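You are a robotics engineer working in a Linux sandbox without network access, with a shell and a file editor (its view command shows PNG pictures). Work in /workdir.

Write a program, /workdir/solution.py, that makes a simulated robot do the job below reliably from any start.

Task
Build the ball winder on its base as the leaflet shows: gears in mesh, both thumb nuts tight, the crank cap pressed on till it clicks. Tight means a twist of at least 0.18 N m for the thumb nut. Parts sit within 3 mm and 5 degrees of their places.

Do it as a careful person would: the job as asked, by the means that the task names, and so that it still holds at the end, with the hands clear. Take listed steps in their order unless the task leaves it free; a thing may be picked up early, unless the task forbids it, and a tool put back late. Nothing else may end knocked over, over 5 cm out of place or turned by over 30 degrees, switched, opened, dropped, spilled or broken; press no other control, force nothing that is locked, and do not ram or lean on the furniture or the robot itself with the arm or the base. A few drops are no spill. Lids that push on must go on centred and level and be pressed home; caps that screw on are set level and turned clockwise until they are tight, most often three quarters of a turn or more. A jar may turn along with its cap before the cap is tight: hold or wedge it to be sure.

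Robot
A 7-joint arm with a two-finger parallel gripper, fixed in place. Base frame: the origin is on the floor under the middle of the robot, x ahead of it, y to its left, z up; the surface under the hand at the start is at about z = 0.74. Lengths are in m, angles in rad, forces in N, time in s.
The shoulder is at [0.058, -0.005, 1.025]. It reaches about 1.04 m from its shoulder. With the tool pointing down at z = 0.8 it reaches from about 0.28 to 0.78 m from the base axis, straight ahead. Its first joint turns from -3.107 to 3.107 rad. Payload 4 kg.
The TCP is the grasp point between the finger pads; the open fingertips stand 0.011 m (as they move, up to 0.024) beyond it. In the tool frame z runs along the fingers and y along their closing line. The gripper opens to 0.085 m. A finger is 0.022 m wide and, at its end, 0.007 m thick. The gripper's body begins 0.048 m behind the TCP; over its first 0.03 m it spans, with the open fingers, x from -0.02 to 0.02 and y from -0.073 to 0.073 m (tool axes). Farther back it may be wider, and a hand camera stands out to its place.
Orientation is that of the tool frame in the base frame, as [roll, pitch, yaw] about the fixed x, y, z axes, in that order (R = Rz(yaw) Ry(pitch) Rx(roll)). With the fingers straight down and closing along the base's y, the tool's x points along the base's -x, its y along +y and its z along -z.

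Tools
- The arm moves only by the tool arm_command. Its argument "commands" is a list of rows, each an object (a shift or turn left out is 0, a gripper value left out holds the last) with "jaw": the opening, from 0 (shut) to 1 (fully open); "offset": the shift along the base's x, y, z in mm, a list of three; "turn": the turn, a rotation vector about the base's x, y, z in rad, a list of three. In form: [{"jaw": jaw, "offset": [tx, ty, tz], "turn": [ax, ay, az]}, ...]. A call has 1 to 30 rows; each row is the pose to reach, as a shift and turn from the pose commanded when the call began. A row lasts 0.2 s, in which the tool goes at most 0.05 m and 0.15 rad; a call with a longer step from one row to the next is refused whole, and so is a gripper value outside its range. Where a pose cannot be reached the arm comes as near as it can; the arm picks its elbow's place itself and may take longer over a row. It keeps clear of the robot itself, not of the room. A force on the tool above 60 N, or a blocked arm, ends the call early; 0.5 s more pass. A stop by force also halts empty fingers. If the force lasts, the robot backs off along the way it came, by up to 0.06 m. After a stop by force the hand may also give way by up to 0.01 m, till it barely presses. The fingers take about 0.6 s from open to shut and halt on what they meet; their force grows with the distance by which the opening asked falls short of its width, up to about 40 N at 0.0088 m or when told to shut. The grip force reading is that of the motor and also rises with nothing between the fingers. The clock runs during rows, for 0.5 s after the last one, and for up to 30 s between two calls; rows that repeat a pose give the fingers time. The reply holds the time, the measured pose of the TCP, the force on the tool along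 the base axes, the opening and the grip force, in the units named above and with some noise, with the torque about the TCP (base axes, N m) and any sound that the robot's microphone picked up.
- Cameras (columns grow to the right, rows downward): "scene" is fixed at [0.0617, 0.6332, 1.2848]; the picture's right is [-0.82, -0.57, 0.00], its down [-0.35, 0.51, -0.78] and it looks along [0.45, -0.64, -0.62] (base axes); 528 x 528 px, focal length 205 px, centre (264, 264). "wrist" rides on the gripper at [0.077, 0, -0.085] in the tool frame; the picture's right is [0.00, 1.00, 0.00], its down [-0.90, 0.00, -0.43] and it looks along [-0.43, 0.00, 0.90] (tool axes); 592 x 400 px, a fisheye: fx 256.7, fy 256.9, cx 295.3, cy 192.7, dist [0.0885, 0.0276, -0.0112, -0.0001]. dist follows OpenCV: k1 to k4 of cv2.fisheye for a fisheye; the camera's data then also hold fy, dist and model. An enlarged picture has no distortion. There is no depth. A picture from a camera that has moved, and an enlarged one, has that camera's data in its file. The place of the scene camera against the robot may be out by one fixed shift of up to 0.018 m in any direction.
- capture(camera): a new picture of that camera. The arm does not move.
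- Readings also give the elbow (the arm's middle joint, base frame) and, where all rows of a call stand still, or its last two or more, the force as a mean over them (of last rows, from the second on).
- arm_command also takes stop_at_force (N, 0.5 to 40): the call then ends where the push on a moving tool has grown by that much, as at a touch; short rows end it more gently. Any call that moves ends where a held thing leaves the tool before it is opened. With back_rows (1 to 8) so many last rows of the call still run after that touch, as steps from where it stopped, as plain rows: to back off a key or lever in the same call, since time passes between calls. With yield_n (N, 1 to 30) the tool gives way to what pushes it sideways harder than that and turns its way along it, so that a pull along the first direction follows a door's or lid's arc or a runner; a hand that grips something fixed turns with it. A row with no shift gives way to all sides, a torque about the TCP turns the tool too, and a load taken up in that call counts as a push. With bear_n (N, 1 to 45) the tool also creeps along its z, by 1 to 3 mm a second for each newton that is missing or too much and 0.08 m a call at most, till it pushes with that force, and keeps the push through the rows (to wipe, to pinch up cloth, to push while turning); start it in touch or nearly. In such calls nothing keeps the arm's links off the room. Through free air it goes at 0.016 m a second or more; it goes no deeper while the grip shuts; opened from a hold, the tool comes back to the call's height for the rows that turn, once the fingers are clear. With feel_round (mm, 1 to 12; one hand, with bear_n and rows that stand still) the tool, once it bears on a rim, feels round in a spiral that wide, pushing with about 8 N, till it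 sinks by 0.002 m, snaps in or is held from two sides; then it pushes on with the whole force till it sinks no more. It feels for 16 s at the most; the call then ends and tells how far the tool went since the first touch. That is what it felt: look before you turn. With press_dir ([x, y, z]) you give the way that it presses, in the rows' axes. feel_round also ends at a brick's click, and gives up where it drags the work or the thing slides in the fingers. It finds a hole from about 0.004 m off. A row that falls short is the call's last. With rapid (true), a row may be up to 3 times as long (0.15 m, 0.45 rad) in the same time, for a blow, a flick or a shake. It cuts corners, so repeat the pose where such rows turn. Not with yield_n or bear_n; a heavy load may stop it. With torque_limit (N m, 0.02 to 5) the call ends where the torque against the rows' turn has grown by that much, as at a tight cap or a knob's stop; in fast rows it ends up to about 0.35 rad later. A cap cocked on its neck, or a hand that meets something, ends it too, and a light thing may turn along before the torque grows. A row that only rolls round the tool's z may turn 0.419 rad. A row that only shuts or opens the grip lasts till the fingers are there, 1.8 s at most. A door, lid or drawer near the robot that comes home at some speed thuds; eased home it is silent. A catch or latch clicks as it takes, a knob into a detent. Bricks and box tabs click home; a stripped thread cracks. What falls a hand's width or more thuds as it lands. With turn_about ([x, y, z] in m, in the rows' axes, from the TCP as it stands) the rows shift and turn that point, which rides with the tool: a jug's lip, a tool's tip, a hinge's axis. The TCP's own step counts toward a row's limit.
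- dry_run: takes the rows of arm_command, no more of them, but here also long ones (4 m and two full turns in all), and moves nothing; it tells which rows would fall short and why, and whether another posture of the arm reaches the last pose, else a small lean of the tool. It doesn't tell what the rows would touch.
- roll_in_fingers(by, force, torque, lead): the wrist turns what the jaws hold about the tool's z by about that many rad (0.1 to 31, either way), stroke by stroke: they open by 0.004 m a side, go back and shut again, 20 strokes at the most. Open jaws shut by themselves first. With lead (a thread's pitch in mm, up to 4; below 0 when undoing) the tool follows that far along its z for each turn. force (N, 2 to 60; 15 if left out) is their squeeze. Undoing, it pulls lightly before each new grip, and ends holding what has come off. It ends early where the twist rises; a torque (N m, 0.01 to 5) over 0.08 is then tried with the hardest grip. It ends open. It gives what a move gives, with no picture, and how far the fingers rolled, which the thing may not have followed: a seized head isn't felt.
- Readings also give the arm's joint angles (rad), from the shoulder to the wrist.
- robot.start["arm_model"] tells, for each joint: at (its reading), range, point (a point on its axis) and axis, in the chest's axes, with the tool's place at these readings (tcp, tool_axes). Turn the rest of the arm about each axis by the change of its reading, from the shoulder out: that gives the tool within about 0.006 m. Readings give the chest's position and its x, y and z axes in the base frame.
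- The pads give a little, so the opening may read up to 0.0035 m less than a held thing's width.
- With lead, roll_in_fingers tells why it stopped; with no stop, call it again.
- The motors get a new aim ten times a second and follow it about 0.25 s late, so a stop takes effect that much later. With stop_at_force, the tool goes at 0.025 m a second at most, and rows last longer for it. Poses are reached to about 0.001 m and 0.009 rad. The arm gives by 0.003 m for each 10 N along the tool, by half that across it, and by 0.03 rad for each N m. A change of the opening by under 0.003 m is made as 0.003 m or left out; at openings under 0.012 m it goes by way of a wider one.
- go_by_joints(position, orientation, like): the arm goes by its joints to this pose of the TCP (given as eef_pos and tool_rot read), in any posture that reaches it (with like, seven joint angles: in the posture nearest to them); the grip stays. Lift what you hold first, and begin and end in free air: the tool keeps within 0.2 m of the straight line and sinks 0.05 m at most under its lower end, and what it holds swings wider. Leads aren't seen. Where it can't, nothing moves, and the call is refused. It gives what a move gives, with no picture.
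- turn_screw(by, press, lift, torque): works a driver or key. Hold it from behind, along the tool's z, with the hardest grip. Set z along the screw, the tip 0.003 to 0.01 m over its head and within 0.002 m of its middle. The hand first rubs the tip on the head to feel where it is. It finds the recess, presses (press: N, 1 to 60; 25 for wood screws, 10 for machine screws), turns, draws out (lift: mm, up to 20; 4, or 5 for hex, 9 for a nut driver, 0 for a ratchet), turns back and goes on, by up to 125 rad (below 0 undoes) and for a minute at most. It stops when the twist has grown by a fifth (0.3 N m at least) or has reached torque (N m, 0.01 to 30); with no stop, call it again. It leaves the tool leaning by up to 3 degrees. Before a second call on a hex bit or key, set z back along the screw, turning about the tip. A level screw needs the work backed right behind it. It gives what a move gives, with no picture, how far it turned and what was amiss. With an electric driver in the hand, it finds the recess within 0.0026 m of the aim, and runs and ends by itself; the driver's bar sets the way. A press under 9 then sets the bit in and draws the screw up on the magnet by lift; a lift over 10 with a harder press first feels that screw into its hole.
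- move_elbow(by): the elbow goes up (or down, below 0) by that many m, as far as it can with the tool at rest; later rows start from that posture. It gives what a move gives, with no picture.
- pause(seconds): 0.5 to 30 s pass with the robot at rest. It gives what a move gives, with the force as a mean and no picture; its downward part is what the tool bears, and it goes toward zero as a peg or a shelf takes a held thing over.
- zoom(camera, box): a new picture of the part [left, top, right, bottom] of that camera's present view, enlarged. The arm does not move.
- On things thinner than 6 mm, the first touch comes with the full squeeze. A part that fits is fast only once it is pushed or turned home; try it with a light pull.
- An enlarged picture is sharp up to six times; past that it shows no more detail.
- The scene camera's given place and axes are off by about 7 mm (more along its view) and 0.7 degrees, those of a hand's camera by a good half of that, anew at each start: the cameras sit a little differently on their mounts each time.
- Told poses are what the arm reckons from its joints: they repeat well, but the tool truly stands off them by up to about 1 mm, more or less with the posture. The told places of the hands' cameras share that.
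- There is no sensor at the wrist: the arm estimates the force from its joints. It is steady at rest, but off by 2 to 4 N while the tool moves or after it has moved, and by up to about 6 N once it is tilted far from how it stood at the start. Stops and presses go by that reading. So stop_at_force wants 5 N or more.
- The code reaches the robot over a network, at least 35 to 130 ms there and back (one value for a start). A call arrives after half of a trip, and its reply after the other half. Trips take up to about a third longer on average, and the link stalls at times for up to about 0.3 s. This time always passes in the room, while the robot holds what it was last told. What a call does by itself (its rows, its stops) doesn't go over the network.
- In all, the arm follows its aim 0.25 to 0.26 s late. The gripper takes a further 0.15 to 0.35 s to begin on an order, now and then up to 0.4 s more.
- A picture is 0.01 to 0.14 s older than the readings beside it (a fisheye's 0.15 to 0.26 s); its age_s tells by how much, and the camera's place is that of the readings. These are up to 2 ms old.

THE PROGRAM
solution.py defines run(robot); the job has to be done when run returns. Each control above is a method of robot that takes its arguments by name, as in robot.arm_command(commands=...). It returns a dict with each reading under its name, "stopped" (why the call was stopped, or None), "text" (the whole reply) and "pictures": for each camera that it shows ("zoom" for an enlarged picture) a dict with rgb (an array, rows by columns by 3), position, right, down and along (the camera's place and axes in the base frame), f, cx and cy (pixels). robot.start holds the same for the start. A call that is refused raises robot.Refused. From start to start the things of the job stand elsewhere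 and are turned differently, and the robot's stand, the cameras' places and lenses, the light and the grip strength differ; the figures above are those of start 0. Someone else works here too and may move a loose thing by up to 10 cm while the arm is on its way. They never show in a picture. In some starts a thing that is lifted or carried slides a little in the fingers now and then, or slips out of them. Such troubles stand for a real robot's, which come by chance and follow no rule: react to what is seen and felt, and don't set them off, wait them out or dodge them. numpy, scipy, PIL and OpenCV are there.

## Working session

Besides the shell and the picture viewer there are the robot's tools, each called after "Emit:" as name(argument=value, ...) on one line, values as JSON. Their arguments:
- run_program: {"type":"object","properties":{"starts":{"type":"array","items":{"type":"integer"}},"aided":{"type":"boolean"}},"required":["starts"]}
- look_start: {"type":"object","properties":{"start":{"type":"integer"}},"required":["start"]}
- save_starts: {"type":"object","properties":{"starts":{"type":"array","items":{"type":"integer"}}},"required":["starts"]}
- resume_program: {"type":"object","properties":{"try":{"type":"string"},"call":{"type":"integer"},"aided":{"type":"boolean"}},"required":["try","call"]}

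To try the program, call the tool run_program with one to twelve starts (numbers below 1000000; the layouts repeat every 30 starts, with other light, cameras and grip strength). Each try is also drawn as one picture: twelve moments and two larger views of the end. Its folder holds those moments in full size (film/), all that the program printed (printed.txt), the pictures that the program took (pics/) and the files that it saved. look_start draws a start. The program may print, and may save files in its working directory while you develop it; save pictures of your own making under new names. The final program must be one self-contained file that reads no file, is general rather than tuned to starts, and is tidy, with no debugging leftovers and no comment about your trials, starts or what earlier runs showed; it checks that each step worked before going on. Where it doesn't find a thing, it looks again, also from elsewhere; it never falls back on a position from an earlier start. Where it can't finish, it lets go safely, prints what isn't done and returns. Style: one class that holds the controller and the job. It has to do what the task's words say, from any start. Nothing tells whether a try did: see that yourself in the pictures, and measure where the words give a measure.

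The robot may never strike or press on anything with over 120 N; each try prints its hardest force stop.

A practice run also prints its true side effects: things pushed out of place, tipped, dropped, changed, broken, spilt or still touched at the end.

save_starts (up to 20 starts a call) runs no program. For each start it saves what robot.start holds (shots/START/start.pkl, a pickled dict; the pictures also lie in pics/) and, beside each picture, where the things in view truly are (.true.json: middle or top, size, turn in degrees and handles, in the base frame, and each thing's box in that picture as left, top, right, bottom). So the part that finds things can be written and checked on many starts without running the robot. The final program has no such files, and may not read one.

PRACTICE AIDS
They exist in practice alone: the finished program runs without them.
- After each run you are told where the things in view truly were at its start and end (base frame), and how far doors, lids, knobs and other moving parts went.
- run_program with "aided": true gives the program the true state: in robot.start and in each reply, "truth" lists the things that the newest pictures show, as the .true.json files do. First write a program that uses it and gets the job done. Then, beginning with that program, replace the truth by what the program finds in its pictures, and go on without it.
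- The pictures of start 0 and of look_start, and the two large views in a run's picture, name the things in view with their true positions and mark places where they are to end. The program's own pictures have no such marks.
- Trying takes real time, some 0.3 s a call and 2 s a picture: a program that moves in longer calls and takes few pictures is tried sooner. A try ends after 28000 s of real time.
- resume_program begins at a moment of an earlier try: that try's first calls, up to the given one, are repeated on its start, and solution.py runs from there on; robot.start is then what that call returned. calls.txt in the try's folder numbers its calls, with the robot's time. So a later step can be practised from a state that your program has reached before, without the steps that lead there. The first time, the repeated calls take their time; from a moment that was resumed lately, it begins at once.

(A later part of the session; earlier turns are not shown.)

View /workdir/runs/041_start51/film.png

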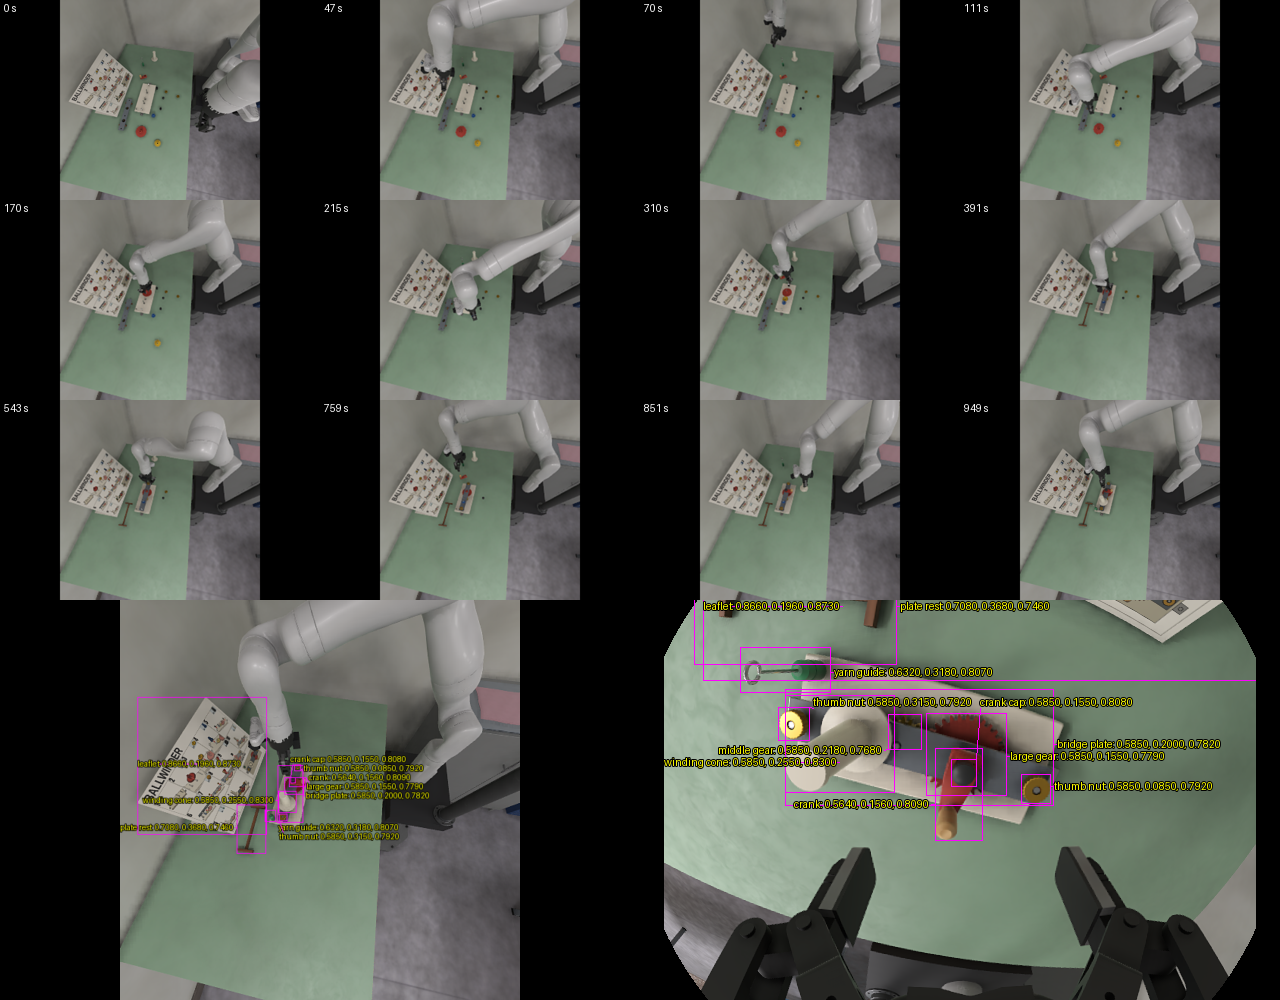

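```bash
cd /workdir; ls runs/041_start51; ls runs/041_start51/film; tail -3 runs/041_start51/calls.txt; cp solution.py /workdir/final_041.py
```

```text
calls.txt
film
film.png
pics
printed.txt
solution.py
00_0s.png
01_47s.png
02_70s.png
03_111s.png
04_170s.png
05_215s.png
06_310s.png
07_391s.png
08_543s.png
09_759s.png
10_851s.png
11_949s.png
434 945.6 s zoom
435 947.4 s arm_command
436 948.8 s arm_command
```

```bash
cd /workdir && cmp solution.py final_041.py && echo same && wc -l solution.py && python3 -m py_compile solution.py && echo compiles && grep -nE "open\(|pickle|np\.load|imread|truth|imwrite|\.save\(" solution.py; grep -nE "^class |^def " solution.py; ls -d runs/041_* ; for d in runs/041_start*; do echo "== $d"; cat $d/printed.txt | tail -n 14; done
```

```text
same
1766 solution.py
compiles
25:def pose(p=(0, 0, 0), turn=(0, 0, 0)):
33:def upright(p, yaw=0.0):
37:def apply(T, points):
41:def nudged(T, shift=(0, 0, 0), turn=(0, 0, 0)):
48:def turned(T, angles):
53:def turn_between(A, B):
57:def yaw_of(T):
61:def lean_of(T):
65:def wrap(angle, period=2 * PI):
71:def drum(z0, z1, r0, r1=None, x=0, y=0):
75:def box(z0, z1, half_x, half_y, x=0, y=0):
79:def bar(z0, z1, half_x, half_y):
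84:def gap_to(solids, points):
97:def lowest_point(solids, T):
105:def skin(solids, step=5.0):
124:def hidden(solids, points, eye, margin):
133:def ring(r, z, x=0, y=0):
138:def line(a, b, count=None, trim=0.08):
145:def square(half_x, half_y):
149:def polygon(corners, z):
153:def flanks(eye, z0, z1, r0, r1=None, x=0, y=0):
164:def rounded_block(eye, corners, z0, z1, radius):
178:def teeth(count, root, tip):
184:def flutes(count, root, tip, z):
189:def moved_edges(T, edges):
193:def hoop(eye, z, radius, wire):
220:def base_edges(eye):
229:def plate_edges(eye):
234:def shape(colour, solids, edges, period=None, painted=None, opaque=None, teeth=0):
242:def gear(colour, count, root, hub, hub_edges, period):
248:def joined(things):
256:def leaflet_shape():
307:def hold(width, z, depth, x=0, headings=np.arange(24) * PI / 12, across=0.0):
312:def end_faces(height):
350:def stands(T):
355:def on_pin(thing, seat):
360:def loose_part(kind, T, score, sure=False):
365:def alike(kind):
370:def overlap(a, b):
384:def fingertip(opening):
389:def finger_solids(opening):
399:def hand_solids(opening):
419:def tool_pose(p, heading, tilt=0.0, cant=0.0):
424:def grip_pose(hold, heading, tilt=0.0, cant=0.0, aside=0.0, depth=0.0):
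429:def backed(T, by):
435:def rest_for(kind, grip):
451:def to_polar(T):
458:def from_polar(radius, bearing, height, roll, tilt=0.0, cant=0.0):
463:def wrist_bend(T):
471:def within_reach(T):
480:def reachable(T, rise=40):
486:def between(A, B, step):
493:def stages(a, b, step):
501:def swing(a, b, step=36.0):
505:def ways(a, b, sideways):
521:def skyline(things, margin=12, cell=4):
536:def make_view(picture, mount, opening):
547:def lens_of(picture):
552:def bent(lens, angle):
556:def to_pixels(lens, q):
565:def project(view, points):
569:def on_level(view, pixel, z):
581:def in_frame(view, pixels, margin=4):
585:def grown(mask, by):
589:def stencil(view, hulls, T):
598:def cover_of(view, solids, T):
604:def sort_colours(view):
646:def match_outline(view, colours, kind, T, reach):
676:def find_outlines(view, colours, kind, stances, turns):
706:def find_parts(view, colours, known, kinds):
730:def blockers_near(T, things):
735:def visible_edges(view, form, T, blockers):
745:def pixels_and_normals(view, T, edges):
751:def contrast_across(view, pixels, normals, reach):
762:def pair_edges(view, T, edges, reach):
774:def solve(misfit, x, sigma, weights, scale):
785:def edge_maps(view):
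799:def search_edges(view, form, poses, shifts, blockers, least=0):
818:def locate(view, form, poses, shifts, sigma, blockers, axes=np.eye(3)):
829:def grid(step, *spans):
835:def misses(pairs, places):
841:def fit_edges(views, form, T, sigma, blockers, axes=np.eye(3), reaches=(4, 3, 2, 2)):
861:def fit_mount(views, bases):
889:def clues(view, colours, kind, known):
911:def find_strays(view, colours, kind, known):
926:def carve(views, maps, point, reach):
940:def window_on(view, weights, lump, radius):
955:def stepped(T, middle, step):
960:def climb(merit, T, middle):
974:def fit_anyhow(views, kind, point, known):
1023:class WinderBuilder:
1765:def run(robot):
runs/041_start40
runs/041_start41
runs/041_start42
runs/041_start43
runs/041_start44
runs/041_start45
runs/041_start46
runs/041_start47
runs/041_start48
runs/041_start49
runs/041_start50
runs/041_start51
== runs/041_start40
Mishap: the thumb nut has slipped out of the fingers
The ball winder is built.
== runs/041_start41
Mishap: the fingers did not close on the crank
The ball winder is built.
== runs/041_start42
Mishap: the fingers did not close on the small gear
The ball winder is built.
== runs/041_start43
Mishap: the fingers did not close on the spacer
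The ball winder is built.
== runs/041_start44
Mishap: the fingers did not close on the thumb nut
The ball winder is built.
== runs/041_start45
The ball winder is built.
== runs/041_start46
Mishap: the fingers did not close on the crank cap
The ball winder is built.
== runs/041_start47
Mishap: the large gear has slipped out of the fingers
Mishap: the large gear has slid in the fingers
The ball winder is built.
== runs/041_start48
The ball winder is built.
== runs/041_start49
Mishap: the fingers did not close on the large gear
The ball winder is built.
== runs/041_start50
Mishap: the large gear has slipped out of the fingers
The ball winder is built.
== runs/041_start51
Mishap: the large gear has slipped out of the fingers
Mishap: the yarn guide has slipped out of the fingers
The ball winder is built.
```

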